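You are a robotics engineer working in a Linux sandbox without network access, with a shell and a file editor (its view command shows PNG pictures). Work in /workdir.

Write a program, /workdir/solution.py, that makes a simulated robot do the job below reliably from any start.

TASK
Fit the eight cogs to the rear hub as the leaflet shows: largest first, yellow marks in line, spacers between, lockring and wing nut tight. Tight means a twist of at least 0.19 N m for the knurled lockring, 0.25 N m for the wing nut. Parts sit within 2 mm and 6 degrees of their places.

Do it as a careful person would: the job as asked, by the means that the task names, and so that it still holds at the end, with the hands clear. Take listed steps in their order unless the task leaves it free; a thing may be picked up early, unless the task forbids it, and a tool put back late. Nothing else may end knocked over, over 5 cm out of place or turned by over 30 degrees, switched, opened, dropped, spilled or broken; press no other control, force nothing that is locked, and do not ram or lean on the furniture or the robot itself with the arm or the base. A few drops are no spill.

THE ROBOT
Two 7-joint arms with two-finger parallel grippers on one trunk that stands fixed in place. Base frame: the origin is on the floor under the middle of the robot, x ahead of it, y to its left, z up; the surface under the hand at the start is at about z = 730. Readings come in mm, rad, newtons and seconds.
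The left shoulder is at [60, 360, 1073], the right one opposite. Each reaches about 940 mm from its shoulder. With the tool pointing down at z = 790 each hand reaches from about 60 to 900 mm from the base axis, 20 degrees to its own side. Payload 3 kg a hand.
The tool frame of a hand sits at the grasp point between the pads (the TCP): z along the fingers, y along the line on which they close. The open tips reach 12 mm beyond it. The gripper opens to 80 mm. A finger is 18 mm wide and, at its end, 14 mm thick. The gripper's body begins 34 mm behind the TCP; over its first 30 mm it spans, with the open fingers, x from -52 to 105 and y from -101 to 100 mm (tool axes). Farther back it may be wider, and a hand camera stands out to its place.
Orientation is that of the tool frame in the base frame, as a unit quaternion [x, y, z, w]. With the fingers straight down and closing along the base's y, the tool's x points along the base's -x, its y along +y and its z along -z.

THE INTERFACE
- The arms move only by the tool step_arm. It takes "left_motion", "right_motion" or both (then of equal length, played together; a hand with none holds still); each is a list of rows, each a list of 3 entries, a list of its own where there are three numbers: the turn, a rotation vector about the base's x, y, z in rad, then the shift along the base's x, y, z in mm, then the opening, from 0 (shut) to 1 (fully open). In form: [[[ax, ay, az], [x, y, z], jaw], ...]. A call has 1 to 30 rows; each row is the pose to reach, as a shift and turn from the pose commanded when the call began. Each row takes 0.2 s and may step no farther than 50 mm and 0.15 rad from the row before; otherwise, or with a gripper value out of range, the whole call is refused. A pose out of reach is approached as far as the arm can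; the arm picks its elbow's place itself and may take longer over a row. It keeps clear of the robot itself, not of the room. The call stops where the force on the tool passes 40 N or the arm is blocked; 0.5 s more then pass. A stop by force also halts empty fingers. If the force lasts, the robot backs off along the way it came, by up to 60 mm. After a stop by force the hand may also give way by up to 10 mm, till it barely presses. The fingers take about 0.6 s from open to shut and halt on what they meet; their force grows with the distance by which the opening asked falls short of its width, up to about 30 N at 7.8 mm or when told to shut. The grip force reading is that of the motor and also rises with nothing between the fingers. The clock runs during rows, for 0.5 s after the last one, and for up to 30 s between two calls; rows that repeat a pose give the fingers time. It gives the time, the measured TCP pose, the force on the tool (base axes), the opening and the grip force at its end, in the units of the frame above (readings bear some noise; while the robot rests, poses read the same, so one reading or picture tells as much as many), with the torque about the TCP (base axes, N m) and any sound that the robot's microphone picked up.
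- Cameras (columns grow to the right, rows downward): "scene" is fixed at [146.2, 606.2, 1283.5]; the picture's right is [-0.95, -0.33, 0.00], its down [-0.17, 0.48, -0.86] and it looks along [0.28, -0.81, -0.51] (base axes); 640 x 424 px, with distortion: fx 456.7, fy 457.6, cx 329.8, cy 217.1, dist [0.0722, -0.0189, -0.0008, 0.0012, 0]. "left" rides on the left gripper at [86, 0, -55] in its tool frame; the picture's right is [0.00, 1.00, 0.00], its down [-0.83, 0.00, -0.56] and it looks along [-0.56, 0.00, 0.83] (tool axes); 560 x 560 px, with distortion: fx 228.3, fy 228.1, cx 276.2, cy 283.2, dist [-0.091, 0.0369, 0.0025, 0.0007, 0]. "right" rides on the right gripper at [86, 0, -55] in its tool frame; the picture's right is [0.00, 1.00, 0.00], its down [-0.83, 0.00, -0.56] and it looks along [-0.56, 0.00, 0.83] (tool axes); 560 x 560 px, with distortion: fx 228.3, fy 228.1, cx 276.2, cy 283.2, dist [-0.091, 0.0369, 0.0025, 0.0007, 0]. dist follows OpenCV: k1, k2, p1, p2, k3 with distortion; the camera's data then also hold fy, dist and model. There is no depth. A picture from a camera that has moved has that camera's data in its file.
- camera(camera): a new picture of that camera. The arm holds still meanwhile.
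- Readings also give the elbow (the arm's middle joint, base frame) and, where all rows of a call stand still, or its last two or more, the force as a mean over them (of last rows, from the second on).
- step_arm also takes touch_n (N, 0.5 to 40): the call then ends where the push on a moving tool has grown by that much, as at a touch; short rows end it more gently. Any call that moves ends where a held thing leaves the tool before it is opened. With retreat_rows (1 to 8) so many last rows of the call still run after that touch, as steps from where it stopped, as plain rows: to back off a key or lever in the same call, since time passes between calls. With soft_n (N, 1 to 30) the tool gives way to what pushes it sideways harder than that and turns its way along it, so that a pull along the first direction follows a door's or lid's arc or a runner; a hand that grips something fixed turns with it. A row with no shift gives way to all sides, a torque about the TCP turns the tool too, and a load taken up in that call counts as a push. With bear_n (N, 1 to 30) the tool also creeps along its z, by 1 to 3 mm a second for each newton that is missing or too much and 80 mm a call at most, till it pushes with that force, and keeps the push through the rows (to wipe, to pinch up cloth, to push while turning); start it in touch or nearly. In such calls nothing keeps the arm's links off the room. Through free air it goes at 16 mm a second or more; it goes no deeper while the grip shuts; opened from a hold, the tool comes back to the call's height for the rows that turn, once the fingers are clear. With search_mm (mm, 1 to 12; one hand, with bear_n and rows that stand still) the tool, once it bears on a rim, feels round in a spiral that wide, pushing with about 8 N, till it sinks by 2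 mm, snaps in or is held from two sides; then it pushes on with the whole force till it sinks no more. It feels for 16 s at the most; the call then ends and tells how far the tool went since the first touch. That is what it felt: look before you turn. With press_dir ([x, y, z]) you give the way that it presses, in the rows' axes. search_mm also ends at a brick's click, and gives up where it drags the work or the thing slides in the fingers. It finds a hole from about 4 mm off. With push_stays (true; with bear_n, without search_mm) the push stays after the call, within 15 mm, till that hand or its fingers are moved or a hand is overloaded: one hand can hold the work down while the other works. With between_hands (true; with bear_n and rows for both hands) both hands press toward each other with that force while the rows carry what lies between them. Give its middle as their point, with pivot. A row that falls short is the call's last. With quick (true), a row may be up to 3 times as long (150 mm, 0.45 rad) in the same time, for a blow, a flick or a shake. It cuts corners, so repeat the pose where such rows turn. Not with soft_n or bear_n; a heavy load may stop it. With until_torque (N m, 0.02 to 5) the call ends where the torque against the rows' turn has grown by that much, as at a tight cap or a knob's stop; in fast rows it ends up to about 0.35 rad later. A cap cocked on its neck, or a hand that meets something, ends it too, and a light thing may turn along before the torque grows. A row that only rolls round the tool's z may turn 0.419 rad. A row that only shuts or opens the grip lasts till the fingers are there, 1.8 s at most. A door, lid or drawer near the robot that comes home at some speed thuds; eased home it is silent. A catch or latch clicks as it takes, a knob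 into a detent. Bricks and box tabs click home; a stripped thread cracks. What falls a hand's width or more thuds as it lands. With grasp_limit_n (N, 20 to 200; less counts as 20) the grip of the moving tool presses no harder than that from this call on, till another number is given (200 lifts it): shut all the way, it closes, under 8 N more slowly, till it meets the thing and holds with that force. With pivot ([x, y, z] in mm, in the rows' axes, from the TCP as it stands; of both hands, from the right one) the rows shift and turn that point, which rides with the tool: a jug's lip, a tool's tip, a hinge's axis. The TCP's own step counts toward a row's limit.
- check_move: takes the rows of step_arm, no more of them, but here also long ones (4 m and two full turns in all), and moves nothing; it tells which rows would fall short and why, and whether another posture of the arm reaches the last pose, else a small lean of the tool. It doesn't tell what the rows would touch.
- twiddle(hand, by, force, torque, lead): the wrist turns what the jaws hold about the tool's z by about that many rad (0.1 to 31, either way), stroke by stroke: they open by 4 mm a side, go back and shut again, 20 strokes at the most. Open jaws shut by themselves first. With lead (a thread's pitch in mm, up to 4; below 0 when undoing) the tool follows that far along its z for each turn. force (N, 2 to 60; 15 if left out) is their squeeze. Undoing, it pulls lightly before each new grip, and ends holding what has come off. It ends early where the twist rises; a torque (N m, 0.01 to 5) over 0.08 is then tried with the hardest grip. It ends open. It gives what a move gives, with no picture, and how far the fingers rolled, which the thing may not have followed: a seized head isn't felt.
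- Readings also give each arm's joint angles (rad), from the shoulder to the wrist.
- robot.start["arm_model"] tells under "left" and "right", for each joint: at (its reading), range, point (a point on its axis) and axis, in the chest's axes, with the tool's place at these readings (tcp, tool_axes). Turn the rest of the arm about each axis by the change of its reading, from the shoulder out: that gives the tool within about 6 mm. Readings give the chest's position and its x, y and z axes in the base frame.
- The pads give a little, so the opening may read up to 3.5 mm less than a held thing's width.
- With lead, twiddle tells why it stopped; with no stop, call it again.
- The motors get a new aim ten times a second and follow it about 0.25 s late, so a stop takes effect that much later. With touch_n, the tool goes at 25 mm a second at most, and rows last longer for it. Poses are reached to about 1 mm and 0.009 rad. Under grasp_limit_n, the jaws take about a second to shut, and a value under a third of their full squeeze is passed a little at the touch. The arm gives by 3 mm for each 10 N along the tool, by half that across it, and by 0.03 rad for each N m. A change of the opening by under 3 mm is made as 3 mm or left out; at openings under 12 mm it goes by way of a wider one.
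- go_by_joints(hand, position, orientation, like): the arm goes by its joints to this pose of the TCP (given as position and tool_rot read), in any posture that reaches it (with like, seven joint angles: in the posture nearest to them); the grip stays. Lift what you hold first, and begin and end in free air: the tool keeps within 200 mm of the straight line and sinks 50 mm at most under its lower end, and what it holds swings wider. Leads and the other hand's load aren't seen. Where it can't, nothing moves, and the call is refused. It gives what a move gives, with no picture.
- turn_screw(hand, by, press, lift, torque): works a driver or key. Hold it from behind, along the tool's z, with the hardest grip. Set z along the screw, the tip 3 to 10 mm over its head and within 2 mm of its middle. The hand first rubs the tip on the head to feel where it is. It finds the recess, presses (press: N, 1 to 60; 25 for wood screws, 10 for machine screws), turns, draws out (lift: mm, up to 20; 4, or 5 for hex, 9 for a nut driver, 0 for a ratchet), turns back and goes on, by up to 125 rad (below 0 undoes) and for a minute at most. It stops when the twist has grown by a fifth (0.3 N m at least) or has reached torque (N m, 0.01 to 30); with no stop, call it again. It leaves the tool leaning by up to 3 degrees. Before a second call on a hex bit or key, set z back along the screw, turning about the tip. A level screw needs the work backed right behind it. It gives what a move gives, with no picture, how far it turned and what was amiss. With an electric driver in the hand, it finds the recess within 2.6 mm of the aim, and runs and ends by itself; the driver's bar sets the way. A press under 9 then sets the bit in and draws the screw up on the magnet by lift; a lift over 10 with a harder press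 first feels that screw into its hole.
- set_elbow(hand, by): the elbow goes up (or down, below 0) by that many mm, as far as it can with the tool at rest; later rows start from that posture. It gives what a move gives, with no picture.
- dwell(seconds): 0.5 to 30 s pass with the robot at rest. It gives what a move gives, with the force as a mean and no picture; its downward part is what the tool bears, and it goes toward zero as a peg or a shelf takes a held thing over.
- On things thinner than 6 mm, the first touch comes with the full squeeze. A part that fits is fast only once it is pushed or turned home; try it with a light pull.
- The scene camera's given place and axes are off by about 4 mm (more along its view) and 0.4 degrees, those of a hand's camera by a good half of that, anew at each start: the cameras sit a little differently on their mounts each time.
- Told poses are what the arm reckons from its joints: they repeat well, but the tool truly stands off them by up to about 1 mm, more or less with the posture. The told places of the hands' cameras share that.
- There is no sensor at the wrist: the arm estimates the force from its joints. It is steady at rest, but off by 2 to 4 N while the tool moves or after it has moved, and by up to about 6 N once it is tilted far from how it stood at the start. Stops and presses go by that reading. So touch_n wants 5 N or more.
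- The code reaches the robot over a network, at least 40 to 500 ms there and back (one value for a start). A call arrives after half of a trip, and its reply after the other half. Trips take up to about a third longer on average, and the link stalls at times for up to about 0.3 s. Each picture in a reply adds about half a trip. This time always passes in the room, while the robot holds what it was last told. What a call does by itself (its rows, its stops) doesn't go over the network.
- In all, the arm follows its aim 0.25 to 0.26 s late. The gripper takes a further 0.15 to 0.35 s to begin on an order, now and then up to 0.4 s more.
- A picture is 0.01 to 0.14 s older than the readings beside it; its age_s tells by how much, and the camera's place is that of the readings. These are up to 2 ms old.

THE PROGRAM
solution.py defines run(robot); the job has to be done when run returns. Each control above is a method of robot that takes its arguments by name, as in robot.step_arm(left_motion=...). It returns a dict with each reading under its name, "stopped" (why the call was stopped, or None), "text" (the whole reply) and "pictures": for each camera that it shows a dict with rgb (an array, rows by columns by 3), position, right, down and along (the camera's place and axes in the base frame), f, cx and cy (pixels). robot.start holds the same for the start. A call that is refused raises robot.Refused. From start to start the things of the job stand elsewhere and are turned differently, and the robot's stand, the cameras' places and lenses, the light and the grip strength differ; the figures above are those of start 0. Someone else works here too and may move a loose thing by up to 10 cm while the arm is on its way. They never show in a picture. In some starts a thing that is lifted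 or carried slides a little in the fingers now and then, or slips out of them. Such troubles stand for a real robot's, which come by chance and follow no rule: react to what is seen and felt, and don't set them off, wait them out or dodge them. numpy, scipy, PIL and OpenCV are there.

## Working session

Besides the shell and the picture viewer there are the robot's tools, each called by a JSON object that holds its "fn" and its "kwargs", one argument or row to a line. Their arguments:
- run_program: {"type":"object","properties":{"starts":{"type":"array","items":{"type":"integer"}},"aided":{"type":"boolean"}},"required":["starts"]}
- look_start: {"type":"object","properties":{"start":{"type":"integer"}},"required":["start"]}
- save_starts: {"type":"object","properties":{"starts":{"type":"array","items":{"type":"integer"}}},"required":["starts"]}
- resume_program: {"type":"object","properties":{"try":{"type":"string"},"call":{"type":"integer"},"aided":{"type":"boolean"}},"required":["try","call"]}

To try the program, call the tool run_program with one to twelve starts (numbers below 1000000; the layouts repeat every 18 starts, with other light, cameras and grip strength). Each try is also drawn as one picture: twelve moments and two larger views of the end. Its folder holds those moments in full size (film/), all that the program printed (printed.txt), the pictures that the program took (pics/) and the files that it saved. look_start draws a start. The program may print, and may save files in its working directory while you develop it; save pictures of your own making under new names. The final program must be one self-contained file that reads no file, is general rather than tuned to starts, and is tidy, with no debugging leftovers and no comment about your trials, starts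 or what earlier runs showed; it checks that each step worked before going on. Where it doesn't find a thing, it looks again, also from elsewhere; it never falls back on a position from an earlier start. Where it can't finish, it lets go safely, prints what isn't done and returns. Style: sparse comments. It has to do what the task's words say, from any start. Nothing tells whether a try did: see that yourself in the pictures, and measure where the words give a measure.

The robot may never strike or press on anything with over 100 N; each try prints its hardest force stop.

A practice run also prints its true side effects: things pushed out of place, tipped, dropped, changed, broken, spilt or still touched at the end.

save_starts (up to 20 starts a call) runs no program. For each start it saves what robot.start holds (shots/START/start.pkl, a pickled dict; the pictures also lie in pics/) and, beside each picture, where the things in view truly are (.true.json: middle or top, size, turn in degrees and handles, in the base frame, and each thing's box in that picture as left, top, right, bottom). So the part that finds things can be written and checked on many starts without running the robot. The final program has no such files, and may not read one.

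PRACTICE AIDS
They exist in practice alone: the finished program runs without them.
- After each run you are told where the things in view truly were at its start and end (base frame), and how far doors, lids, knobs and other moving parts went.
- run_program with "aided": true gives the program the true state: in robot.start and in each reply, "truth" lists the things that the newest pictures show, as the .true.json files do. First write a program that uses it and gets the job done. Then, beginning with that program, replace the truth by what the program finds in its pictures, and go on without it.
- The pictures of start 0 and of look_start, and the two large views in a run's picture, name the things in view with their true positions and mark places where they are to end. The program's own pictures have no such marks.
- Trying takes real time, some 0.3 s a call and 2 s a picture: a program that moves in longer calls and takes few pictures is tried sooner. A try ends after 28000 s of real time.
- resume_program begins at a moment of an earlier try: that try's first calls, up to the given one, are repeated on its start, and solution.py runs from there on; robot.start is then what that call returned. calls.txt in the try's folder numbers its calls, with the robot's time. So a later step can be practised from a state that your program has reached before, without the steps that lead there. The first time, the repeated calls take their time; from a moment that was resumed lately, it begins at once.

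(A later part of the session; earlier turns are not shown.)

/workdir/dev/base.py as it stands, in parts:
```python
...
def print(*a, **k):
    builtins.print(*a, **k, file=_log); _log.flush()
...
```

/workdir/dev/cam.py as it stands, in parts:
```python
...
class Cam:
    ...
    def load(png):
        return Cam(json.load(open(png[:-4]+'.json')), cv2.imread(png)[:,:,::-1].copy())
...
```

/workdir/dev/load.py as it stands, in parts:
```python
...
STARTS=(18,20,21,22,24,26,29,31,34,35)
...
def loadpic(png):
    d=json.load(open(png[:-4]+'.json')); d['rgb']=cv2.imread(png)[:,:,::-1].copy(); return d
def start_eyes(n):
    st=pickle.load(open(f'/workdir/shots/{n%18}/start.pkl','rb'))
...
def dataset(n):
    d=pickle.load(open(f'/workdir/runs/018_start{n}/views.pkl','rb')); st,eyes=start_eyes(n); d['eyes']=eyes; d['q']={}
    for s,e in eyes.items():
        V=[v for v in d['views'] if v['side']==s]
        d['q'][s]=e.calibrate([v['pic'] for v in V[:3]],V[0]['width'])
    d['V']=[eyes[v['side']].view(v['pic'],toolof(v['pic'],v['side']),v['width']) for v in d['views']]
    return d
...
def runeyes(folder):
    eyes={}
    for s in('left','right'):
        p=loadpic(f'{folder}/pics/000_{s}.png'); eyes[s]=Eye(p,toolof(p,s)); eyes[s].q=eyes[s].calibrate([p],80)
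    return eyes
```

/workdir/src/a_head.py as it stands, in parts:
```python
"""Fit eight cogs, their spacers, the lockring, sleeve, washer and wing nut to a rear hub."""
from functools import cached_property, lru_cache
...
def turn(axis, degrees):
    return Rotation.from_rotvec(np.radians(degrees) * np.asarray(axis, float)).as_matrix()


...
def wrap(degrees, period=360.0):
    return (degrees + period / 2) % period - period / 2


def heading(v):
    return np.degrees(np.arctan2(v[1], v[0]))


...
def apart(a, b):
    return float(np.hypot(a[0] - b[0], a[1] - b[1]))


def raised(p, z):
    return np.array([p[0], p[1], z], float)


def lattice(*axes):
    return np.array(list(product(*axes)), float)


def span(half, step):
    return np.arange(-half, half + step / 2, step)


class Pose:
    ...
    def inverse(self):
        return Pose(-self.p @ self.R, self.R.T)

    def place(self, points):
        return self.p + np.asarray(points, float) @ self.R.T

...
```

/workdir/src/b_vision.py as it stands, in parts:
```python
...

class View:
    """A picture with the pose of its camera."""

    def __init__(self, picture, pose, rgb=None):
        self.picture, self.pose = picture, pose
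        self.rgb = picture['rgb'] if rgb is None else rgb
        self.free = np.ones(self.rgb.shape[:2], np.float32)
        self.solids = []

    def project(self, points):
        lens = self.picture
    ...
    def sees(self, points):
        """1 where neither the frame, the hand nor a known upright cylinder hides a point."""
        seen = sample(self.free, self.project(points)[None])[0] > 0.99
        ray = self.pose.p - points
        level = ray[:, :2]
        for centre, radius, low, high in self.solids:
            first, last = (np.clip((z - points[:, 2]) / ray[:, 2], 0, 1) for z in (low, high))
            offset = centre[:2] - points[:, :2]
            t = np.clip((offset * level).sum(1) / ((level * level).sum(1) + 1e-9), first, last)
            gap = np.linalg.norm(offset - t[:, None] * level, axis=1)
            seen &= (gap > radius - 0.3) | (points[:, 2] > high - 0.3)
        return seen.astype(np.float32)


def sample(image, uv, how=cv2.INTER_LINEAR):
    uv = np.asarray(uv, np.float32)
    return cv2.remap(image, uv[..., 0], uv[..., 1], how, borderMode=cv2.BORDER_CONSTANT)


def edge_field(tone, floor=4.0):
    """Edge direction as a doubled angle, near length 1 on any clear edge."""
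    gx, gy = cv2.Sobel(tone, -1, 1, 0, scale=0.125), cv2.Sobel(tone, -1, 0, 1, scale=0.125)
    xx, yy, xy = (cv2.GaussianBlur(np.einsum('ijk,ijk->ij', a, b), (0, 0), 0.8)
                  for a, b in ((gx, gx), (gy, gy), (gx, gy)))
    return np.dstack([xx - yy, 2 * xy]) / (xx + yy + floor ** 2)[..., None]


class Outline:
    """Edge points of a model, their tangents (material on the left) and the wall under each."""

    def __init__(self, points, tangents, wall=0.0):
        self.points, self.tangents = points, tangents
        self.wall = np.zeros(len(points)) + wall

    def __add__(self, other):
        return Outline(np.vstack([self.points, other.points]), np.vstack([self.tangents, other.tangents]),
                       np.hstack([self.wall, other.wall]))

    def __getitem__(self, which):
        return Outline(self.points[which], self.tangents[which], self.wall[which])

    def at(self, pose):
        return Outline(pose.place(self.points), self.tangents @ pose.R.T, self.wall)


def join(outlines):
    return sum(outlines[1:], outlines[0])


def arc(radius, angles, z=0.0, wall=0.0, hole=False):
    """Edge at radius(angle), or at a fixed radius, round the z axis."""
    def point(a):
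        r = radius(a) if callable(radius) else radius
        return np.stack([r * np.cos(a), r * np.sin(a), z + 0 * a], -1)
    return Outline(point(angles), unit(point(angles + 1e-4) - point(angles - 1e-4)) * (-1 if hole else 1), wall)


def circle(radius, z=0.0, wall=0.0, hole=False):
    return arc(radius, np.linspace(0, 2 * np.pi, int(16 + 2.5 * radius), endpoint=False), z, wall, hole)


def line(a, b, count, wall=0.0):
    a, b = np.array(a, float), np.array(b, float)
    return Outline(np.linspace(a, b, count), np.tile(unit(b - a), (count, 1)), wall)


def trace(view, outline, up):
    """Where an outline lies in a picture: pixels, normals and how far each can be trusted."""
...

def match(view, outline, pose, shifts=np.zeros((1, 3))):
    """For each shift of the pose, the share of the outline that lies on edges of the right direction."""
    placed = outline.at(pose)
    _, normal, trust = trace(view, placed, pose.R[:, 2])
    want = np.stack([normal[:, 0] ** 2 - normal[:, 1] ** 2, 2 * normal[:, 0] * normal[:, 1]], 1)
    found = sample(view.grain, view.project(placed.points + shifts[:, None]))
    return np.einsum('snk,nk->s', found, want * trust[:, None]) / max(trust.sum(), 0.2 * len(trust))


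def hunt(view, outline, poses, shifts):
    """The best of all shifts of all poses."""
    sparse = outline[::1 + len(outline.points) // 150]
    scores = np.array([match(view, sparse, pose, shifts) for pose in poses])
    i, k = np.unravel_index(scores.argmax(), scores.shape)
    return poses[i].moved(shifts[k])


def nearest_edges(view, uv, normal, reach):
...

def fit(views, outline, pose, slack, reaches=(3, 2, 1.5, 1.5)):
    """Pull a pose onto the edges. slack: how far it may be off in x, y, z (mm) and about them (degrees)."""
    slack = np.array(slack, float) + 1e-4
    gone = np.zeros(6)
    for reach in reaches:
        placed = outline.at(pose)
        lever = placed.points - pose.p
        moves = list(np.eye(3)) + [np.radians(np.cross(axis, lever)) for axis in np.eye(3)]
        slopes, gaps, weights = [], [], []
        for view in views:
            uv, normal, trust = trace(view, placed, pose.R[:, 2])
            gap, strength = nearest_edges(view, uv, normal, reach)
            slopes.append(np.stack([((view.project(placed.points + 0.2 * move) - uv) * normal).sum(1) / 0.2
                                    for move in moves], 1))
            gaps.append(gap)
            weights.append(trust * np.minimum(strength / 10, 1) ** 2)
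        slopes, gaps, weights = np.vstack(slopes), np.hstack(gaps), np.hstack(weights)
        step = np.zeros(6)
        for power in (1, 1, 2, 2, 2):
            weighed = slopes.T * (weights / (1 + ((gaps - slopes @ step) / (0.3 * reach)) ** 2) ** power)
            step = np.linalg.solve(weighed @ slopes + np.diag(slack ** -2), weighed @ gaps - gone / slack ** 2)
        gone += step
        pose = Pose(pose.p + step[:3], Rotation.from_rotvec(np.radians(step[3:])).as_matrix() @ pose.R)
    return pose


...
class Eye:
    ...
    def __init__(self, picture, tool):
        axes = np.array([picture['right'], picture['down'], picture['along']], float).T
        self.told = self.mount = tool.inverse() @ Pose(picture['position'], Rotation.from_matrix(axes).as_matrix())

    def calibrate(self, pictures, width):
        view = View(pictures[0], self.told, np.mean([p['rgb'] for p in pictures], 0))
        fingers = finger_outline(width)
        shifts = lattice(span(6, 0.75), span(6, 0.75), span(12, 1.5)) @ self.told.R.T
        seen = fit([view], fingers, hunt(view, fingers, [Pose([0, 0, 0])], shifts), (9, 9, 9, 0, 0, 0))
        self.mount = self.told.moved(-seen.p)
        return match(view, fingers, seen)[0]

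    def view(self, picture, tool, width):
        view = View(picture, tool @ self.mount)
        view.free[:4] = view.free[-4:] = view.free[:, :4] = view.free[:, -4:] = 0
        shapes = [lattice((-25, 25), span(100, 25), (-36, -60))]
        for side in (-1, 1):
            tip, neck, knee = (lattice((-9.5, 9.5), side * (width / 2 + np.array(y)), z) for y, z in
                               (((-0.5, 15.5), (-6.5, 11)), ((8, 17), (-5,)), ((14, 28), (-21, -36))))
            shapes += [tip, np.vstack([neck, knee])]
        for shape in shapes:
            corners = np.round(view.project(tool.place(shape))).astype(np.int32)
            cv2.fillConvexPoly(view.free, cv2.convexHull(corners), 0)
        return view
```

View /tmp/m.png

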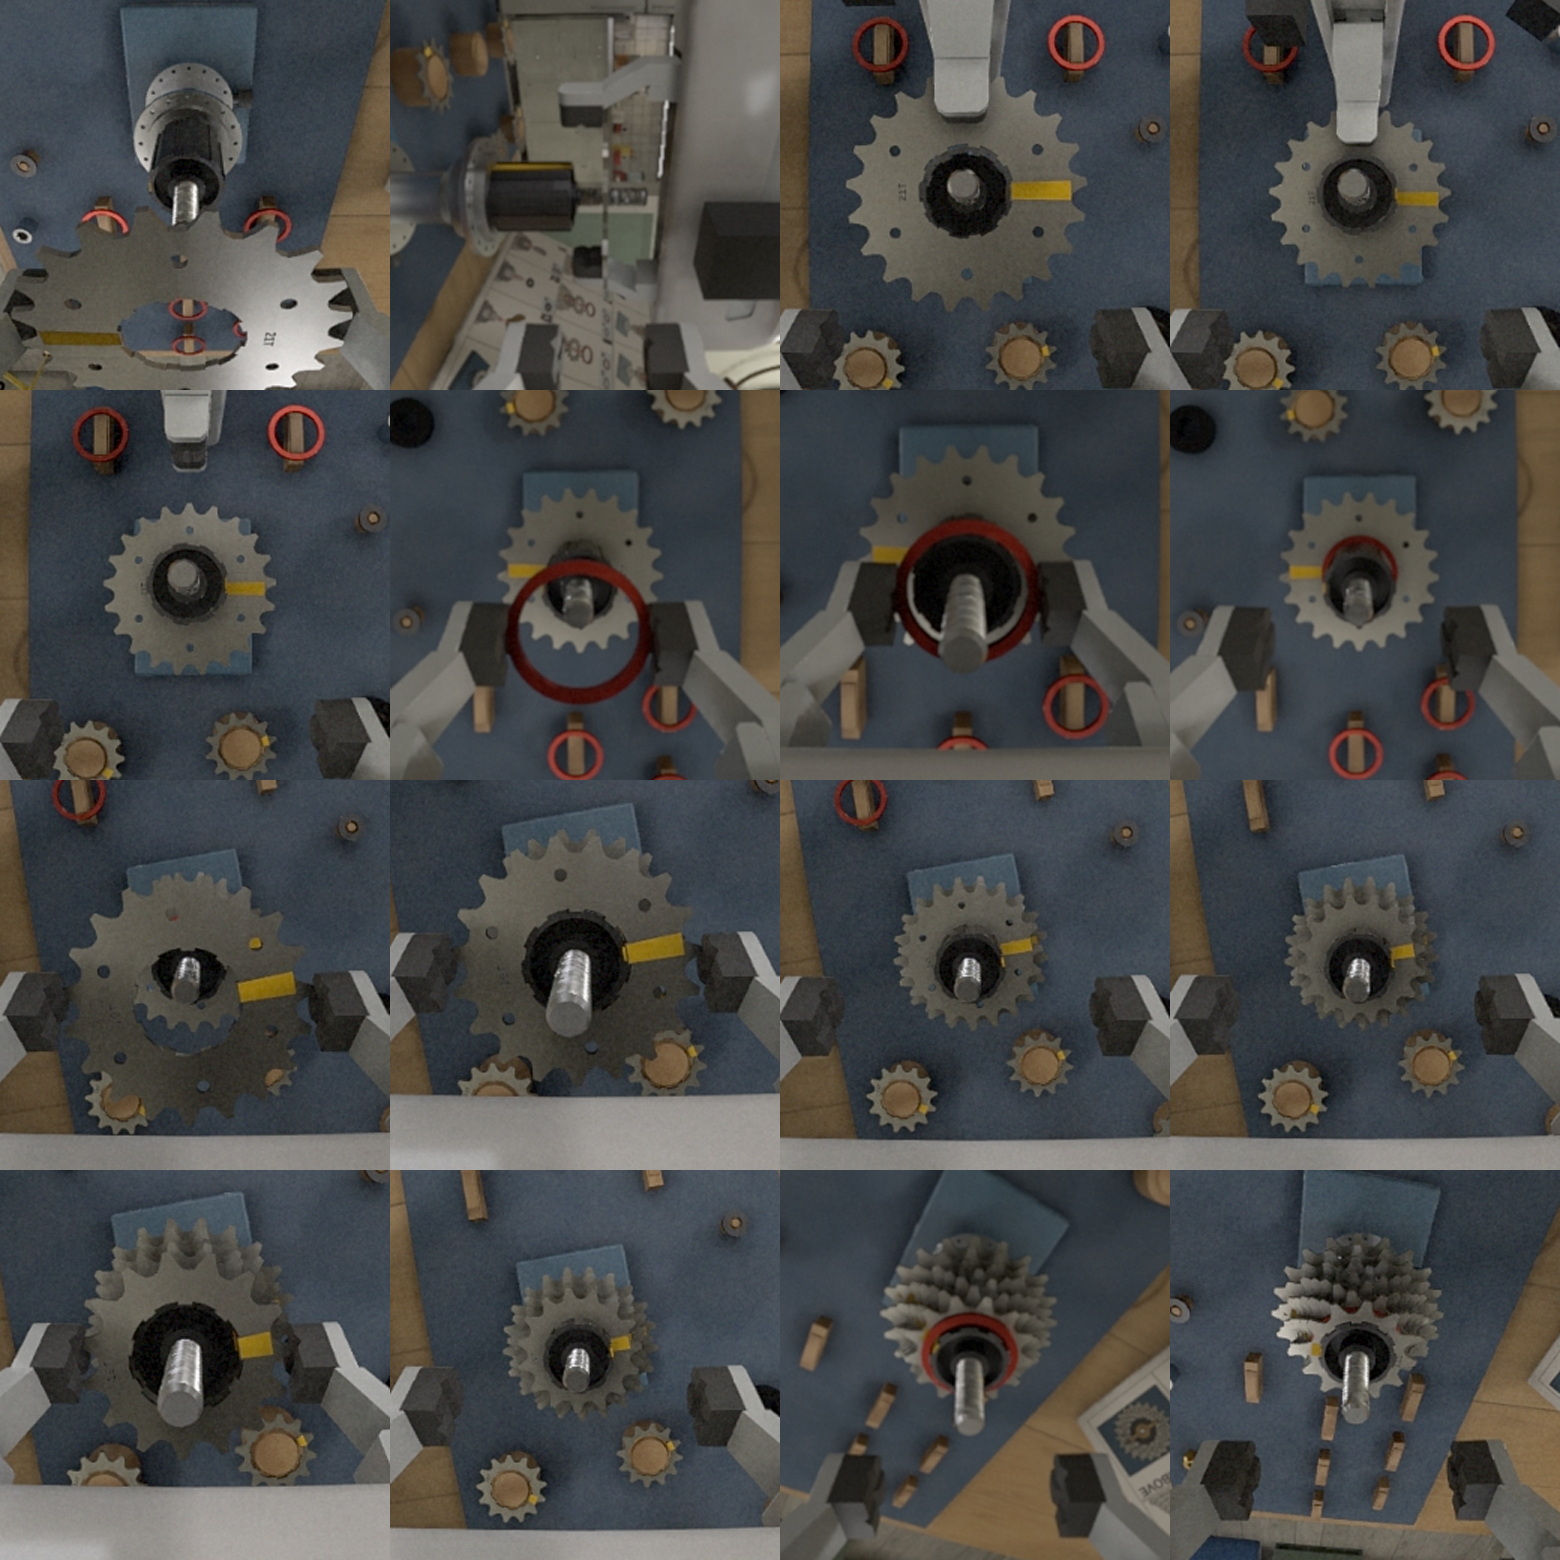

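```bash
cd /workdir; python3 - <<'E'
s=open('src/b_vision.py').read()
a=s.index('class Outline:'); b=s.index('def arc(')
s=s[:a]+'''class Outline:
    """Edges of a model: points, tangents (material on the left), the wall under each, and round shafts."""

    def __init__(self, points, tangents, wall=0.0, shafts=()):
        self.points, self.tangents, self.shafts = points, tangents, tuple(shafts)
        self.wall = np.zeros(len(points)) + wall

    def __add__(self, other):
        return Outline(np.vstack([self.points, other.points]), np.vstack([self.tangents, other.tangents]),
                       np.hstack([self.wall, other.wall]), self.shafts + other.shafts)

    def thinned(self, count):
        step = 1 + len(self.points) // count
        return Outline(self.points[::step], self.tangents[::step], self.wall[::step], self.shafts)

    def at(self, pose, view):
        whole, eye = self, pose.inverse().place(view.pose.p)
        for (radius, low, high), side in product(self.shafts, (-1, 1)):
            graze = np.degrees(np.arccos(min(radius / np.hypot(eye[0], eye[1]), 1)))
            foot = turn(Z, heading(eye) + side * graze)[:, 0] * radius
            whole += line(foot + low * Z, foot + high * Z, int(high - low) // 2 + 2)
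        return Outline(pose.place(whole.points), whole.tangents @ pose.R.T, whole.wall)


def join(outlines):
    return sum(outlines[1:], outlines[0])


def shaft(radius, low, high):
    return Outline(np.zeros((0, 3)), np.zeros((0, 3)), shafts=[(radius, low, high)])


'''+s[b:]
s=s.replace("    placed = outline.at(pose)\n    _, normal","    placed = outline.at(pose, view)\n    _, normal")
s=s.replace("sparse = outline[::1 + len(outline.points) // 150]","sparse = outline.thinned(150)")
s=s.replace('''        placed = outline.at(pose)
        lever = placed.points - pose.p
        moves = list(np.eye(3)) + [np.radians(np.cross(axis, lever)) for axis in np.eye(3)]
        slopes, gaps, weights = [], [], []
        for view in views:
''','''        slopes, gaps, weights = [], [], []
        for view in views:
            placed = outline.at(pose, view)
            moves = list(np.eye(3)) + [np.radians(np.cross(axis, placed.points - pose.p)) for axis in np.eye(3)]
''')
s=s.replace('''        self.solids = []
''','''        self.solids = []
        self.mat = np.zeros(2)
''')
s=s.replace('''        return seen.astype(np.float32)

''','''        return seen.astype(np.float32)

    def tints(self, points):
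        return tint(sample(self.tone, self.project(points)[None]))[0]

    def shows(self, colour, points):
        """For each point, whether it has that colour."""
        return colour_of(self.tints(points) - self.mat) == colour


def tint(tone):
    red, green, blue = np.moveaxis(np.log(tone * tone / 255 + 3), -1, 0)
    return np.stack([red - blue, 3 * (green - (red + blue) / 2)], -1)


def colour_of(tints):
    return np.argmin([((tints - known) ** 2).sum(-1) for known in TINTS], 0)

''')
s=s.replace('''class View:''','''BLUE, STEEL, WOOD, YELLOW, RED, BRASS = range(6)
# log(red / blue) and greenness of each colour, less those of the mat
TINTS = np.array([(0, 0.05), (0.47, 0.08), (1.05, 0.2), (2.2, 2.0), (1.3, -1.1), (1.45, 0.9)], np.float32)


class View:''')
s=s.replace('''Rotation.from_matrix(axes).as_matrix())

''','''Rotation.from_matrix(axes).as_matrix())
        self.mat = np.zeros(2)

''')
s=s.replace('''        view.free[:4] =''','''        view.mat = self.mat
        view.free[:4] =''')
open('src/b_vision.py','w').write(s)
s=open('dev/load.py').read()
s=s.replace("    d['V']=[","    d['V']=[").replace("    return d\ndef overlay","""    for s,e in eyes.items(): e.mat[:]=mat_tint([v for v,u in zip(d['V'],d['views']) if u['side']==s][:1],d['H'])
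    return d
def overlay""")
s=s.replace("eyes[s].q=eyes[s].calibrate([p],80)","eyes[s].q=eyes[s].calibrate([p],80); eyes[s].mat[:]=(-0.31,0.03)")
open('dev/load.py','w').write(s)
E
cat > src/c_parts.py <<'E'


# ---------------------------------------------------------------- parts

TABLE = 730.0
MAT = TABLE + 9
BLOCK_TOP = TABLE + 22
FLANGE_TOP = TABLE + 98.5
FIRST_SEAT = TABLE + 105
FREEHUB_TOP = TABLE + 140.5
AXLE_TOP = TABLE + 176.5
WORKSPACE = ((200, 800), (-620, 480))
TOOTH = ((0, 1.2, 1.5, 2.0, 2.5, 3.0, 3.5, 4.0, 4.5, 5.0, 5.5, 6.4),
         (1.45, 1.45, 0.8, -0.3, -1.4, -2.27, -2.9, -3.55, -3.9, -4.05, -4.17, -4.25))


class Part:
    """A ring with its origin in the middle. stand and seat: its height on the tray and on the hub."""
    teeth = 0

    def __init__(self, name, radius, bore, height, colour, stand, seat):
        self.name, self.radius, self.bore, self.height, self.colour = name, radius, bore, height, colour
        self.stand, self.seat = stand, seat
        self.width = 2 * radius
        self.rims = (bore, radius)
        self.face = (bore + radius) / 2
        self.outline = circle(radius, height / 2, height) + circle(bore, height / 2, height, hole=True)
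        if height > 5:
            self.outline += shaft(radius, 2 - height / 2, height / 2 - 1)

    def spins(self):
        """The turns about its axis that a search has to tell apart."""
        return [0]

    def face_on(self, view, pose):
        """The pose, turned about its axis to what the picture shows."""
        return pose

    def looks_right(self, view, pose):
        points = pose.place(circle(self.face, self.height / 2).points)
        seen = view.sees(points)
        return view.shows(self.colour, points) @ seen / max(seen.sum(), 0.25 * len(seen))

    def quality(self, view, pose):
        return match(view, self.outline, pose)[0] * min(1.0, 0.2 + self.looks_right(view, pose))


def bearing(view, colour, pose, radii, z, order=1):
    """Turn about the pose's axis toward a patch of colour, and the share of a circle that the patch takes."""
    angles = np.radians(np.arange(0, 360, 3))
    points = pose.place(np.vstack([arc(r, angles, z).points for r in radii]))
    phase = np.tile(np.exp(1j * order * angles), len(radii))
    mean = np.mean(phase * view.shows(colour, points) * view.sees(points))
    return np.degrees(np.angle(mean)) / order, abs(mean)


class Cog(Part):
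    """x runs along the yellow mark."""

    def __init__(self, teeth, seat):
        radius, pitch = 6.35 / np.sin(np.pi / teeth), 2 * np.pi / teeth
        super().__init__(f'{teeth}-tooth cog', radius + 1.45, 16.5, 1.6, STEEL, TABLE + 32, seat)
        self.teeth, self.width = teeth, 2 * self.radius * np.cos(np.radians(10))
        self.rims, self.face = (16.5,), 19.0

        def rim(a):
            return radius + np.interp(abs(wrap(a - np.pi / 2, pitch)) * radius, *TOOTH)
        flank = np.array([0.5, 1.75, 2.2, 2.7, 3.3, 4.2, 5.2]) / radius
        flank = np.hstack([-flank[::-1], flank, pitch / 2])
        splines = np.arange(9)[:, None] * 40.0
        self.outline = (arc(rim, (np.pi / 2 + np.arange(teeth)[:, None] * pitch + flank).ravel(), 0.8, 1.6)
                        + arc(16, np.radians(splines + [-3, 3]).ravel(), 0.8, 1.6, hole=True)
                        + arc(17, np.radians(splines + [14, 20, 26]).ravel(), 0.8, 1.6, hole=True))

    def spins(self):
        return np.arange(-3, 4) * 360 / self.teeth / 7

    def mark(self, view, pose):
        return bearing(view, YELLOW, pose, np.linspace(17.8, self.radius - 7.5, 5), 0.8)

    def face_on(self, view, pose):
        angle, share = self.mark(view, pose)
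        pitch = 360 / self.teeth
        return Pose(pose.p, pose.R @ turn(Z, round(angle / pitch) * pitch)) if share > 0.004 else pose


class Spacer(Part):
    """On the tray, x runs along the bar that it lies on."""

    def __init__(self, number, seat):
        super().__init__(f'spacer {number}', 21, 17.5, 3, RED, TABLE + 26.5, seat)

    def face_on(self, view, pose):
        return Pose(pose.p, pose.R @ turn(Z, bearing(view, WOOD, pose, (9, 12), -1.5, 2)[0]))


class WingNut(Part):
    """x runs along the wings."""

    def face_on(self, view, pose):
        return Pose(pose.p, pose.R @ turn(Z, bearing(view, BRASS, pose, (15, 18, 21, 24), 9, 2)[0]))


COGS = [Cog(teeth, FIRST_SEAT + 4.6 * k) for k, teeth in enumerate((21, 19, 17, 16, 15, 14, 13, 12))]
SPACERS = [Spacer(k + 1, FIRST_SEAT + 2.3 + 4.6 * k) for k in range(7)]
LOCKRING = Part('lockring', 20.3, 10.2, 14, STEEL, MAT + 7, TABLE + 142)
SLEEVE = Part('sleeve', 9, 5.1, 18, STEEL, MAT + 9, TABLE + 151.5)
WASHER = Part('washer', 11, 5.2, 2, STEEL, TABLE + 22, TABLE + 161.5)
NUT = WingNut('wing nut', 10, 5, 12, BRASS, MAT + 6, TABLE + 168.5)
ORDER = [part for pair in zip(COGS, SPACERS) for part in pair] + [COGS[-1], LOCKRING, SLEEVE, WASHER, NUT]
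LYING_SLEEVE = circle(9, 9) + circle(9, -9) + shaft(9, -8, 8) + shaft(9, -7, 7)

# the hub's frame: origin on top of the freehub, x toward its yellow stripe
BLOCK = join([line(raised(a, BLOCK_TOP - FREEHUB_TOP), raised(b, BLOCK_TOP - FREEHUB_TOP), 28) for a, b in
              (((-40, -46), (-40, 46)), ((40, -46), (40, 46)), ((-36, 50), (36, 50)), ((-36, -50), (36, -50)))])
SPINDLE = (circle(14.25, 0, 10, hole=True) + circle(16.6, 0, 30) + circle(8, 2.5, 10) + shaft(17, -30, -1)
           + circle(4.3, AXLE_TOP - FREEHUB_TOP) + circle(4.3, AXLE_TOP - FREEHUB_TOP) + shaft(5, 4, 34))
HUB = BLOCK + SPINDLE + circle(29, FLANGE_TOP - FREEHUB_TOP, 3)


# ---------------------------------------------------------------- finding things

def around(p, reach):
    return (int(p[0] - reach), int(p[0] + reach)), (int(p[1] - reach), int(p[1] + reach))


def plan(view, area, z):
    """The picture redrawn from above at height z, one pixel to the millimetre, and where it is valid."""
    xs, ys = np.meshgrid(*(np.arange(*side, dtype=np.float32) for side in area), indexing='ij')
    uv = view.project(np.dstack([xs, ys, np.full_like(xs, z)]))
    return sample(view.tone, uv, cv2.INTER_CUBIC), cv2.erode(sample(view.free, uv), np.ones((5, 5)))


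def ring_map(views, area, z, rims, colour=None, face=0.0):
    """How well circles at height z, with a colour at the radius face, fit round each point of an area."""
    steps = span(int(max(*rims, face)) + 3, 1.0)
    offset = steps + 1j * steps[:, None]

    def band(radii):
        weight = sum(np.exp(-0.5 * ((abs(offset) - r) / 0.7) ** 2) for r in radii)
        return (weight / weight.sum()).astype(np.float32)
    want = (band(rims) * np.exp(2j * np.angle(offset))).astype(np.complex64)
    field = seen = painted = 0
    for view in views:
        tone, valid = plan(view, area, z)
        field += edge_field(tone) * valid[..., None]
        seen += valid
        painted += valid if colour is None else valid * (colour_of(tint(tone) - view.mat) == colour)
    count = np.maximum(cv2.filter2D(seen, -1, band(rims)) + 0.3, 1)
    edges = cv2.filter2D(field[..., 0], -1, want.real) + cv2.filter2D(field[..., 1], -1, want.imag)
    return edges / count * np.minimum(0.1 + cv2.filter2D(painted, -1, band([face])) / count, 1)


def peaks(score, area, count, floor):
    tops = np.argwhere((score == cv2.dilate(score, np.ones((11, 11)))) & (score > floor))
    return tops[np.argsort(-score[tuple(tops.T)])][:count] + [area[0][0], area[1][0]]


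def best_view(views, p, radius):
    rim = p + circle(radius).points
    return max(views, key=lambda view: view.sees(rim).mean() ** 2 / np.linalg.norm(view.pose.p - p))


def pin_down(view, part, pose, reach=3.0):
    """The pose of a part that lies level near a guess, and how well it shows."""
    turns = [Pose(pose.p, pose.R @ turn(Z, spin)) for spin in part.spins()]
    pose = hunt(view, part.outline, turns, lattice(span(reach, 1), span(reach, 1), [0]))
    pose = fit([view], part.outline, pose, (3, 3, 0, 0, 0, 5 if part.teeth else 0))
    pose = part.face_on(view, pose)
    return part.quality(view, pose), pose


@lru_cache(maxsize=8)
def ring_spots(views, area, z, rims, colour, face):
    return peaks(ring_map(views, area, z, rims, colour, face), area, 12, 0.12)


def sightings(views, part, area, z):
    """Level parts of that kind with their middle at height z, the clearest first."""
    found = []
    for xy in ring_spots(tuple(views), area, z + part.height / 2, part.rims, part.colour, part.face):
        p = raised(xy, z)
        found.append(pin_down(best_view(views, p, part.radius), part, Pose(p)))
    return sorted(found, key=lambda item: -item[0])


def hub_spot(views, area):
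    score = sum(ring_map(views, area, z, rims) for z, rims in
                ((FLANGE_TOP, (29,)), (FREEHUB_TOP, (14.25, 16.75)), (AXLE_TOP, (4.3,)), (TABLE + 47, (29,))))
    return raised(peaks(score, area, 1, -np.inf)[0], FREEHUB_TOP)


def hub_solids(hub, mounted):
    fixed = [(29, TABLE + 44, TABLE + 47), (11, TABLE + 47, FLANGE_TOP), (29, FLANGE_TOP - 3, FLANGE_TOP),
             (16.5, FLANGE_TOP, FREEHUB_TOP), (4.9, FREEHUB_TOP, AXLE_TOP - 0.5)]
    fitted = [(part.radius - (3 if part.teeth else 0), part.seat - part.height / 2, part.seat + part.height / 2)
              for part in mounted]
    return [(hub.p, *solid) for solid in fixed + fitted]


def mat_tint(views, centre):
    points = np.vstack([raised(centre, MAT) + circle(radius).points for radius in (75, 90, 105)])
    return np.median(np.vstack([view.tints(points)[view.sees(points) > 0] for view in views]), 0)
E
cat > /tmp/t.py <<'E'
exec(open('/workdir/dev/load.py').read())
import time
tr=pickle.load(open('/tmp/truth.pkl','rb'))
for n in STARTS:
    d=dataset(n); V=d['V']; H=d['H']; t=time.time(); mid=[V[i] for i in (2,3,4,8)]
    for v in V: v.solids=hub_solids(Pose(H),[])
    area=((int(H[0]-240),int(H[0]+170)),(int(H[1]-400),int(H[1]+420))); out=[]
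    for c in COGS:
        f=sightings(mid,c,area,c.stand); x,y,a=globals()['COGS_T'][c.teeth] if 0 else {21:(-35,215,-80),19:(-140,310,-115),17:(80,215,-60),16:(80,320,-105),15:(-148,200,-90),14:(-35,325,-70),13:(80,120,-125),12:(-35,112,-75)}[c.teeth]
        out.append('%d:%.2f/%.2f e%.1f a%.1f'%(c.teeth,f[0][0],f[1][0],apart(f[0][1].p,H+[x,y,0]),wrap(f[0][1].yaw-a+90)))
    print(n,' '.join(out))
    f=sightings(mid,SPACERS[0],area,SPACERS[0].stand); s='   sp '+' '.join('%.2f(%d)'%(q,p.yaw%180) for q,p in f[:8])
    for part,p0 in ((LOCKRING,tr[n]['ring']),(SLEEVE,d['sleeve']),(WASHER,H+[-140,-60,0]),(NUT,tr[n]['nut'])):
        f=sightings(mid,part,area,part.stand); s+=' | '+part.name[:4]+' '+' '.join('%.2f%s'%(q,'*' if apart(p.p,p0)<5 else '') for q,p in f[:3])
    print(s,'%d'%f[0][1].yaw,'t%.1f'%(time.time()-t))
E
sed -i 's/^COGS={/COGT={/' dev/load.py; time python3 /tmp/t.py
```

```text
18 21:0.78/0.21 e1.4 a0.3 19:0.65/0.32 e0.8 a0.4 17:0.76/0.37 e0.3 a0.8 16:0.78/0.50 e1.6 a0.4 15:0.69/0.50 e1.6 a0.2 14:0.77/0.38 e0.6 a1.4 13:0.76/0.41 e0.6 a0.1 12:0.74/0.55 e0.4 a150.4
   sp 0.85(91) 0.84(91) 0.84(89) 0.83(89) 0.82(90) 0.79(91) 0.79(89) | lock 0.66* 0.31 0.26 | slee 0.71* 0.44 0.31 | wash 0.79 0.59* 0.28 | wing 0.69* -44 t5.9
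20 21:0.79/0.23 e1.2 a0.2 19:0.72/0.33 e1.0 a0.2 17:0.77/0.43 e1.9 a-0.0 16:0.79/0.55 e1.8 a0.2 15:0.72/0.51 e1.6 a0.0 14:0.79/0.41 e1.2 a-0.0 13:0.76/0.44 e1.9 a0.0 12:0.78/0.53 e1.4 a150.2
   sp 0.86(91) 0.86(90) 0.85(91) 0.85(89) 0.85(89) 0.83(89) 0.82(90) | lock 0.81* 0.30 0.30 | slee 0.86* 0.53 0.30 | wash 0.86 0.63* 0.27 | wing 0.63* -47 t5.7
21 21:0.79/0.25 e1.3 a-0.0 19:0.70/0.34 e1.0 a-0.1 17:0.79/0.39 e1.3 a0.2 16:0.80/0.48 e0.7 a-0.2 15:0.75/0.50 e1.2 a-0.3 14:0.79/0.45 e0.4 a-0.1 13:0.77/0.44 e0.4 a-0.3 12:0.77/0.53 e1.3 a179.9
   sp 0.84(92) 0.83(88) 0.81(89) 0.81(89) 0.80(90) 0.80(90) 0.78(90) | lock 0.77* 0.33 0.30 | slee 0.73* 0.58 0.27 | wash 0.75 0.67* 0.21 | wing 0.69* -87 t5.8
22 21:0.76/0.26 e1.9 a0.4 19:0.70/0.30 e2.4 a0.2 17:0.75/0.40 e1.0 a0.0 16:0.79/0.50 e0.6 a0.3 15:0.71/0.49 e3.0 a0.2 14:0.79/0.40 e0.7 a0.4 13:0.76/0.43 e0.4 a0.4 12:0.76/0.55 e1.4 a150.7
   sp 0.87(89) 0.86(91) 0.86(89) 0.86(91) 0.84(91) 0.84(91) 0.82(91) | lock 0.82* 0.30 0.28 | slee 0.52 0.27 0.27 | wash 0.65* 0.27 0.27 | wing 0.76* 67 t5.7
24 21:0.74/0.22 e2.1 a0.1 19:0.64/0.32 e1.1 a-0.2 17:0.68/0.36 e0.8 a-1.6 16:0.72/0.48 e0.7 a-1.7 15:0.62/0.47 e1.9 a0.4 14:0.76/0.38 e0.8 a0.0 13:0.70/0.46 e0.7 a2.4 12:0.72/0.49 e0.8 a151.4
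   sp 0.88(90) 0.88(90) 0.87(91) 0.87(90) 0.86(88) 0.85(90) 0.85(89) | lock 0.75* 0.29 0.27 | slee 0.81* 0.62 0.22 | wash 0.90 0.79* 0.25 | wing 0.69* -41 t5.4
26 21:0.78/0.23 e0.9 a-0.1 19:0.72/0.34 e1.1 a-0.1 17:0.78/0.41 e0.7 a-0.4 16:0.80/0.58 e0.3 a-0.1 15:0.73/0.51 e1.1 a-0.3 14:0.79/0.41 e1.1 a-0.1 13:0.77/0.48 e0.1 a-0.3 12:0.76/0.56 e1.2 a179.8
   sp 0.85(90) 0.84(92) 0.83(91) 0.83(90) 0.81(91) 0.81(89) 0.79(91) | lock 0.82* 0.31 0.30 | slee 0.83* 0.47 0.19 | wash 0.91 0.52* 0.19 | wing 0.69* -89 t5.6
29 21:0.75/0.21 e1.9 a0.0 19:0.68/0.33 e1.8 a-0.1 17:0.74/0.39 e0.2 a-0.8 16:0.77/0.47 e0.8 a-0.1 15:0.67/0.49 e2.1 a-0.1 14:0.76/0.39 e0.3 a-0.1 13:0.75/0.46 e1.0 a-0.1 12:0.74/0.54 e1.5 a179.8
   sp 0.89(89) 0.89(90) 0.87(89) 0.87(90) 0.85(90) 0.85(90) 0.84(89) | lock 0.85* 0.28 0.28 | slee 0.52 0.47* 0.26 | wash 0.79 0.66* 0.34 | wing 0.74* -89 t5.1
31 21:0.78/0.25 e2.0 a0.1 19:0.72/0.33 e1.3 a0.1 17:0.76/0.41 e0.4 a-0.3 16:0.79/0.56 e0.4 a0.2 15:0.75/0.49 e1.8 a-0.2 14:0.79/0.45 e0.8 a-0.2 13:0.75/0.43 e1.0 a-0.1 12:0.77/0.55 e1.1 a-180.0
   sp 0.87(90) 0.85(89) 0.84(89) 0.83(90) 0.82(92) 0.81(90) 0.80(89) | lock 0.81* 0.33 0.31 | slee 0.70* 0.44 0.21 | wash 0.68 0.57* 0.31 | wing 0.64* -88 t4.9
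34 21:0.77/0.24 e1.6 a0.3 19:0.69/0.32 e1.6 a0.2 17:0.77/0.43 e0.9 a-0.0 16:0.79/0.57 e0.6 a0.3 15:0.73/0.47 e1.9 a0.0 14:0.79/0.41 e0.8 a1.2 13:0.76/0.46 e0.6 a0.2 12:0.78/0.55 e1.1 a150.6
   sp 0.89(91) 0.88(89) 0.87(89) 0.86(91) 0.85(89) 0.85(90) 0.85(90) | lock 0.82* 0.30 0.29 | slee 0.85* 0.50 0.25 | wash 0.89 0.65* 0.23 | wing 0.68* -88 t4.6
35 21:0.73/0.18 e1.6 a-0.1 19:0.63/0.31 e2.2 a-0.4 17:0.71/0.39 e1.3 a-0.9 16:0.76/0.46 e0.4 a-0.1 15:0.63/0.50 e1.9 a-0.1 14:0.75/0.38 e1.8 a-0.6 13:0.74/0.48 e0.1 a-0.3 12:0.75/0.54 e1.6 a179.7
   sp 0.87(89) 0.85(91) 0.84(90) 0.83(91) 0.82(90) 0.81(90) 0.79(90) | lock 0.80* 0.29 0.29 | slee 0.51 0.39* 0.28 | wash 0.64* 0.43 0.25 | wing 0.82* -89 t4.4
real	0m55.465s
user	0m54.943s
sys	0m1.948s
```

```bash
cd /workdir; python3 - <<'E'
s=open('src/b_vision.py').read()
a=s.index('def match('); b=s.index('def hunt(')
s=s[:a]+'''def doubled(normal):
    return np.stack([normal[:, 0] ** 2 - normal[:, 1] ** 2, 2 * normal[:, 0] * normal[:, 1]], 1)


def match(view, outline, pose, shifts):
    """For each shift of the pose, how much of the outline lies near edges of the right direction."""
    placed = outline.at(pose, view)
    _, normal, trust = trace(view, placed, pose.R[:, 2])
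    found = sample(view.grain, view.project(placed.points + shifts[:, None]))
    return np.einsum('snk,nk->s', found, doubled(normal) * trust[:, None]) / max(trust.sum(), 0.2 * len(trust))


'''+s[b:]
s=s.replace('''def fit(views''','''def agreement(view, outline, pose):
    """The share of the outline that lies right on edges of the picture."""
    uv, normal, trust = trace(view, outline.at(pose, view), pose.R[:, 2])
    gap, _ = nearest_edges(view, uv, normal, 1.5)
    along = np.clip(1.5 * (sample(view.grain, uv[None])[0] * doubled(normal)).sum(1), 0, 1)
    return float(trust @ (along * np.exp(-(gap / 0.8) ** 2)) / max(trust.sum(), 0.2 * len(trust)))


def fit(views''')
s=s.replace("return match(view, fingers, seen)[0]","return agreement(view, fingers, seen)")
open('src/b_vision.py','w').write(s)
s=open('src/c_parts.py').read()
s=s.replace("return match(view, self.outline, pose)[0] * min","return agreement(view, self.outline, pose) * min")
a=s.index("    def mark(self"); b=s.index("class Spacer")
s=s[:a]+'''    def yellowness(self, view, pose):
        """How yellow the face is toward each tooth's turn, against the rest of it."""
        angles = np.arange(self.teeth) * 2 * np.pi / self.teeth
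        points = pose.place(np.vstack([arc(r, angles, 0.8).points for r in np.linspace(18, self.radius - 6.5, 4)]))
        green = view.tints(points)[:, 1].reshape(4, -1)
        return ((green - np.median(green)) * view.sees(points).reshape(4, -1)).mean(0)

    def face_on(self, view, pose):
        return Pose(pose.p, pose.R @ turn(Z, self.yellowness(view, pose).argmax() * 360 / self.teeth))


'''+s[b:]
open('src/c_parts.py','w').write(s)
E
sed -i "s/a%.1f'%(c.teeth,f\[0\]\[0\],f\[1\]\[0\],apart(f\[0\]\[1\].p,H+\[x,y,0\]),wrap(f\[0\]\[1\].yaw-a+90))/a%.0f y%.1f'%(c.teeth,f[0][0],f[1][0],apart(f[0][1].p,H+[x,y,0]),wrap(f[0][1].yaw-a+90),c.yellowness(best_view(mid,f[0][1].p,30),f[0][1])[0])/" /tmp/t.py; time python3 /tmp/t.py
```

```text
18 21:0.53/0.23 e1.4 a0 y1.6 19:0.56/0.25 e0.8 a0 y1.9 17:0.46/0.36 e0.3 a1 y1.5 16:0.48/0.36 e1.6 a0 y1.6 15:0.59/0.36 e1.6 a0 y1.5 14:0.50/0.36 e0.6 a1 y1.8 13:0.51/0.38 e0.6 a0 y1.4 12:0.58/0.35 e0.4 a0 y1.1
   sp 0.72(91) 0.71(89) 0.68(89) 0.67(89) 0.66(90) 0.56(91) 0.56(91) | lock 0.58* 0.28 0.25 | slee 0.76* 0.38 0.33 | wash 0.47 0.33* 0.31 | wing 0.74* -44 t5.7
20 21:0.55/0.25 e1.2 a0 y1.8 19:0.61/0.29 e1.0 a0 y2.0 17:0.47/0.38 e1.9 a-0 y1.8 16:0.53/0.40 e1.8 a0 y1.8 15:0.63/0.39 e1.6 a0 y1.8 14:0.59/0.36 e1.2 a-0 y2.0 13:0.52/0.40 e1.9 a0 y1.5 12:0.63/0.35 e1.4 a0 y1.0
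   sp 0.76(90) 0.73(91) 0.67(89) 0.65(89) 0.65(89) 0.59(90) 0.58(91) | lock 0.75* 0.33 0.25 | slee 0.86* 0.33 0.27 | wash 0.51* 0.37 0.19 | wing 0.74* -47 t4.6
21 21:0.53/0.24 e1.3 a-0 y1.8 19:0.54/0.33 e1.0 a-0 y1.8 17:0.48/0.39 e1.3 a0 y1.8 16:0.53/0.38 e0.7 a-0 y1.8 15:0.61/0.37 e1.2 a-0 y1.8 14:0.55/0.38 e0.4 a-0 y2.0 13:0.54/0.41 e0.4 a-0 y1.4 12:0.58/0.36 e1.3 a-0 y1.0
   sp 0.71(88) 0.60(89) 0.57(89) 0.56(90) 0.55(90) 0.53(90) 0.46(92) | lock 0.77* 0.35 0.24 | slee 0.65* 0.45 0.26 | wash 0.50* 0.47 0.23 | wing 0.65* -87 t4.3
22 21:0.48/0.25 e1.9 a0 y1.8 19:0.52/0.24 e2.4 a0 y1.9 17:0.46/0.38 e1.0 a0 y1.5 16:0.52/0.36 e0.6 a0 y2.0 15:0.52/0.37 e3.0 a0 y1.8 14:0.52/0.36 e0.7 a0 y2.0 13:0.54/0.38 e0.4 a0 y1.5 12:0.56/0.36 e1.4 a1 y0.9
   sp 0.82(89) 0.66(91) 0.65(89) 0.64(91) 0.62(91) 0.59(91) 0.50(91) | lock 0.78* 0.31 0.20 | slee 0.47 0.30 0.26 | wash 0.48* 0.29 0.23 | wing 0.75* 67 t4.4
24 21:0.46/0.22 e2.1 a0 y1.7 19:0.48/0.27 e1.1 a-0 y1.8 17:0.37/0.32 e0.8 a-2 y1.4 16:0.37/0.28 e0.7 a-2 y1.6 15:0.50/0.32 e1.9 a0 y1.6 14:0.48/0.32 e0.8 a0 y1.8 13:0.41/0.37 e0.7 a2 y1.3 12:0.48/0.30 e0.8 a1 y1.1
   sp 0.80(90) 0.78(91) 0.76(89) 0.75(90) 0.74(88) 0.73(90) 0.72(90) | lock 0.62* 0.26 0.24 | slee 0.79* 0.40 0.26 | wash 0.52* 0.47 0.25 | wing 0.79* -41 t4.7
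26 21:0.56/0.23 e0.9 a-0 y1.7 19:0.61/0.29 e1.1 a-0 y1.9 17:0.53/0.40 e0.7 a-0 y1.6 16:0.57/0.39 e0.3 a-0 y1.8 15:0.63/0.41 e1.1 a-0 y1.6 14:0.60/0.41 e1.1 a-0 y1.8 13:0.57/0.39 e0.1 a-0 y1.4 12:0.62/0.42 e1.2 a-0 y0.9
   sp 0.68(90) 0.63(92) 0.60(90) 0.56(91) 0.56(91) 0.51(89) 0.45(91) | lock 0.81* 0.34 0.33 | slee 0.78* 0.44 0.22 | wash 0.40* 0.40 0.20 | wing 0.68* -89 t4.8
29 21:0.46/0.21 e1.9 a0 y1.6 19:0.46/0.29 e1.8 a-0 y1.8 17:0.45/0.34 e0.2 a-1 y1.4 16:0.47/0.33 e0.8 a-0 y1.7 15:0.49/0.34 e2.1 a-0 y1.6 14:0.42/0.36 e0.3 a-0 y1.9 13:0.50/0.35 e1.0 a-0 y1.4 12:0.49/0.36 e1.5 a-0 y0.9
   sp 0.79(89) 0.79(90) 0.79(90) 0.78(89) 0.77(90) 0.71(89) 0.69(90) | lock 0.71* 0.20 0.19 | slee 0.55* 0.48 0.25 | wash 0.54* 0.45 0.30 | wing 0.80* -89 t5.1
31 21:0.54/0.25 e2.0 a0 y1.7 19:0.58/0.27 e1.3 a0 y1.9 17:0.48/0.38 e0.4 a-0 y1.6 16:0.53/0.40 e0.4 a0 y1.8 15:0.62/0.38 e1.8 a-0 y1.6 14:0.57/0.41 e0.8 a-0 y2.0 13:0.54/0.39 e1.0 a-0 y1.4 12:0.61/0.36 e1.1 a0 y0.9
   sp 0.79(89) 0.62(90) 0.60(92) 0.60(89) 0.56(89) 0.53(90) 0.51(90) | lock 0.74* 0.34 0.27 | slee 0.56* 0.33 0.23 | wash 0.44* 0.28 0.27 | wing 0.59* -88 t4.4
34 21:0.50/0.24 e1.6 a0 y1.7 19:0.54/0.25 e1.6 a0 y1.9 17:0.49/0.37 e0.9 a-0 y1.6 16:0.53/0.38 e0.6 a0 y1.8 15:0.57/0.37 e1.9 a0 y1.8 14:0.52/0.35 e0.8 a1 y1.7 13:0.54/0.38 e0.6 a0 y1.4 12:0.58/0.38 e1.1 a1 y1.0
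   sp 0.79(89) 0.75(91) 0.73(89) 0.66(90) 0.65(89) 0.65(90) 0.59(91) | lock 0.80* 0.32 0.24 | slee 0.89* 0.33 0.29 | wash 0.46* 0.38 0.27 | wing 0.78* -88 t4.5
35 21:0.43/0.18 e1.6 a-0 y1.4 19:0.40/0.22 e2.2 a-0 y1.9 17:0.44/0.35 e1.3 a-1 y1.3 16:0.46/0.35 e0.4 a-0 y1.8 15:0.47/0.33 e1.9 a-0 y1.6 14:0.44/0.34 e1.8 a-1 y1.6 13:0.48/0.35 e0.1 a-0 y1.3 12:0.50/0.35 e1.6 a-0 y0.8
   sp 0.73(91) 0.65(91) 0.62(90) 0.56(90) 0.55(90) 0.53(90) 0.47(89) | lock 0.74* 0.22 0.19 | slee 0.46* 0.46 0.26 | wash 0.39 0.38* 0.26 | wing 0.75* -89 t4.7
real	0m49.026s
user	0m48.818s
sys	0m1.773s
```

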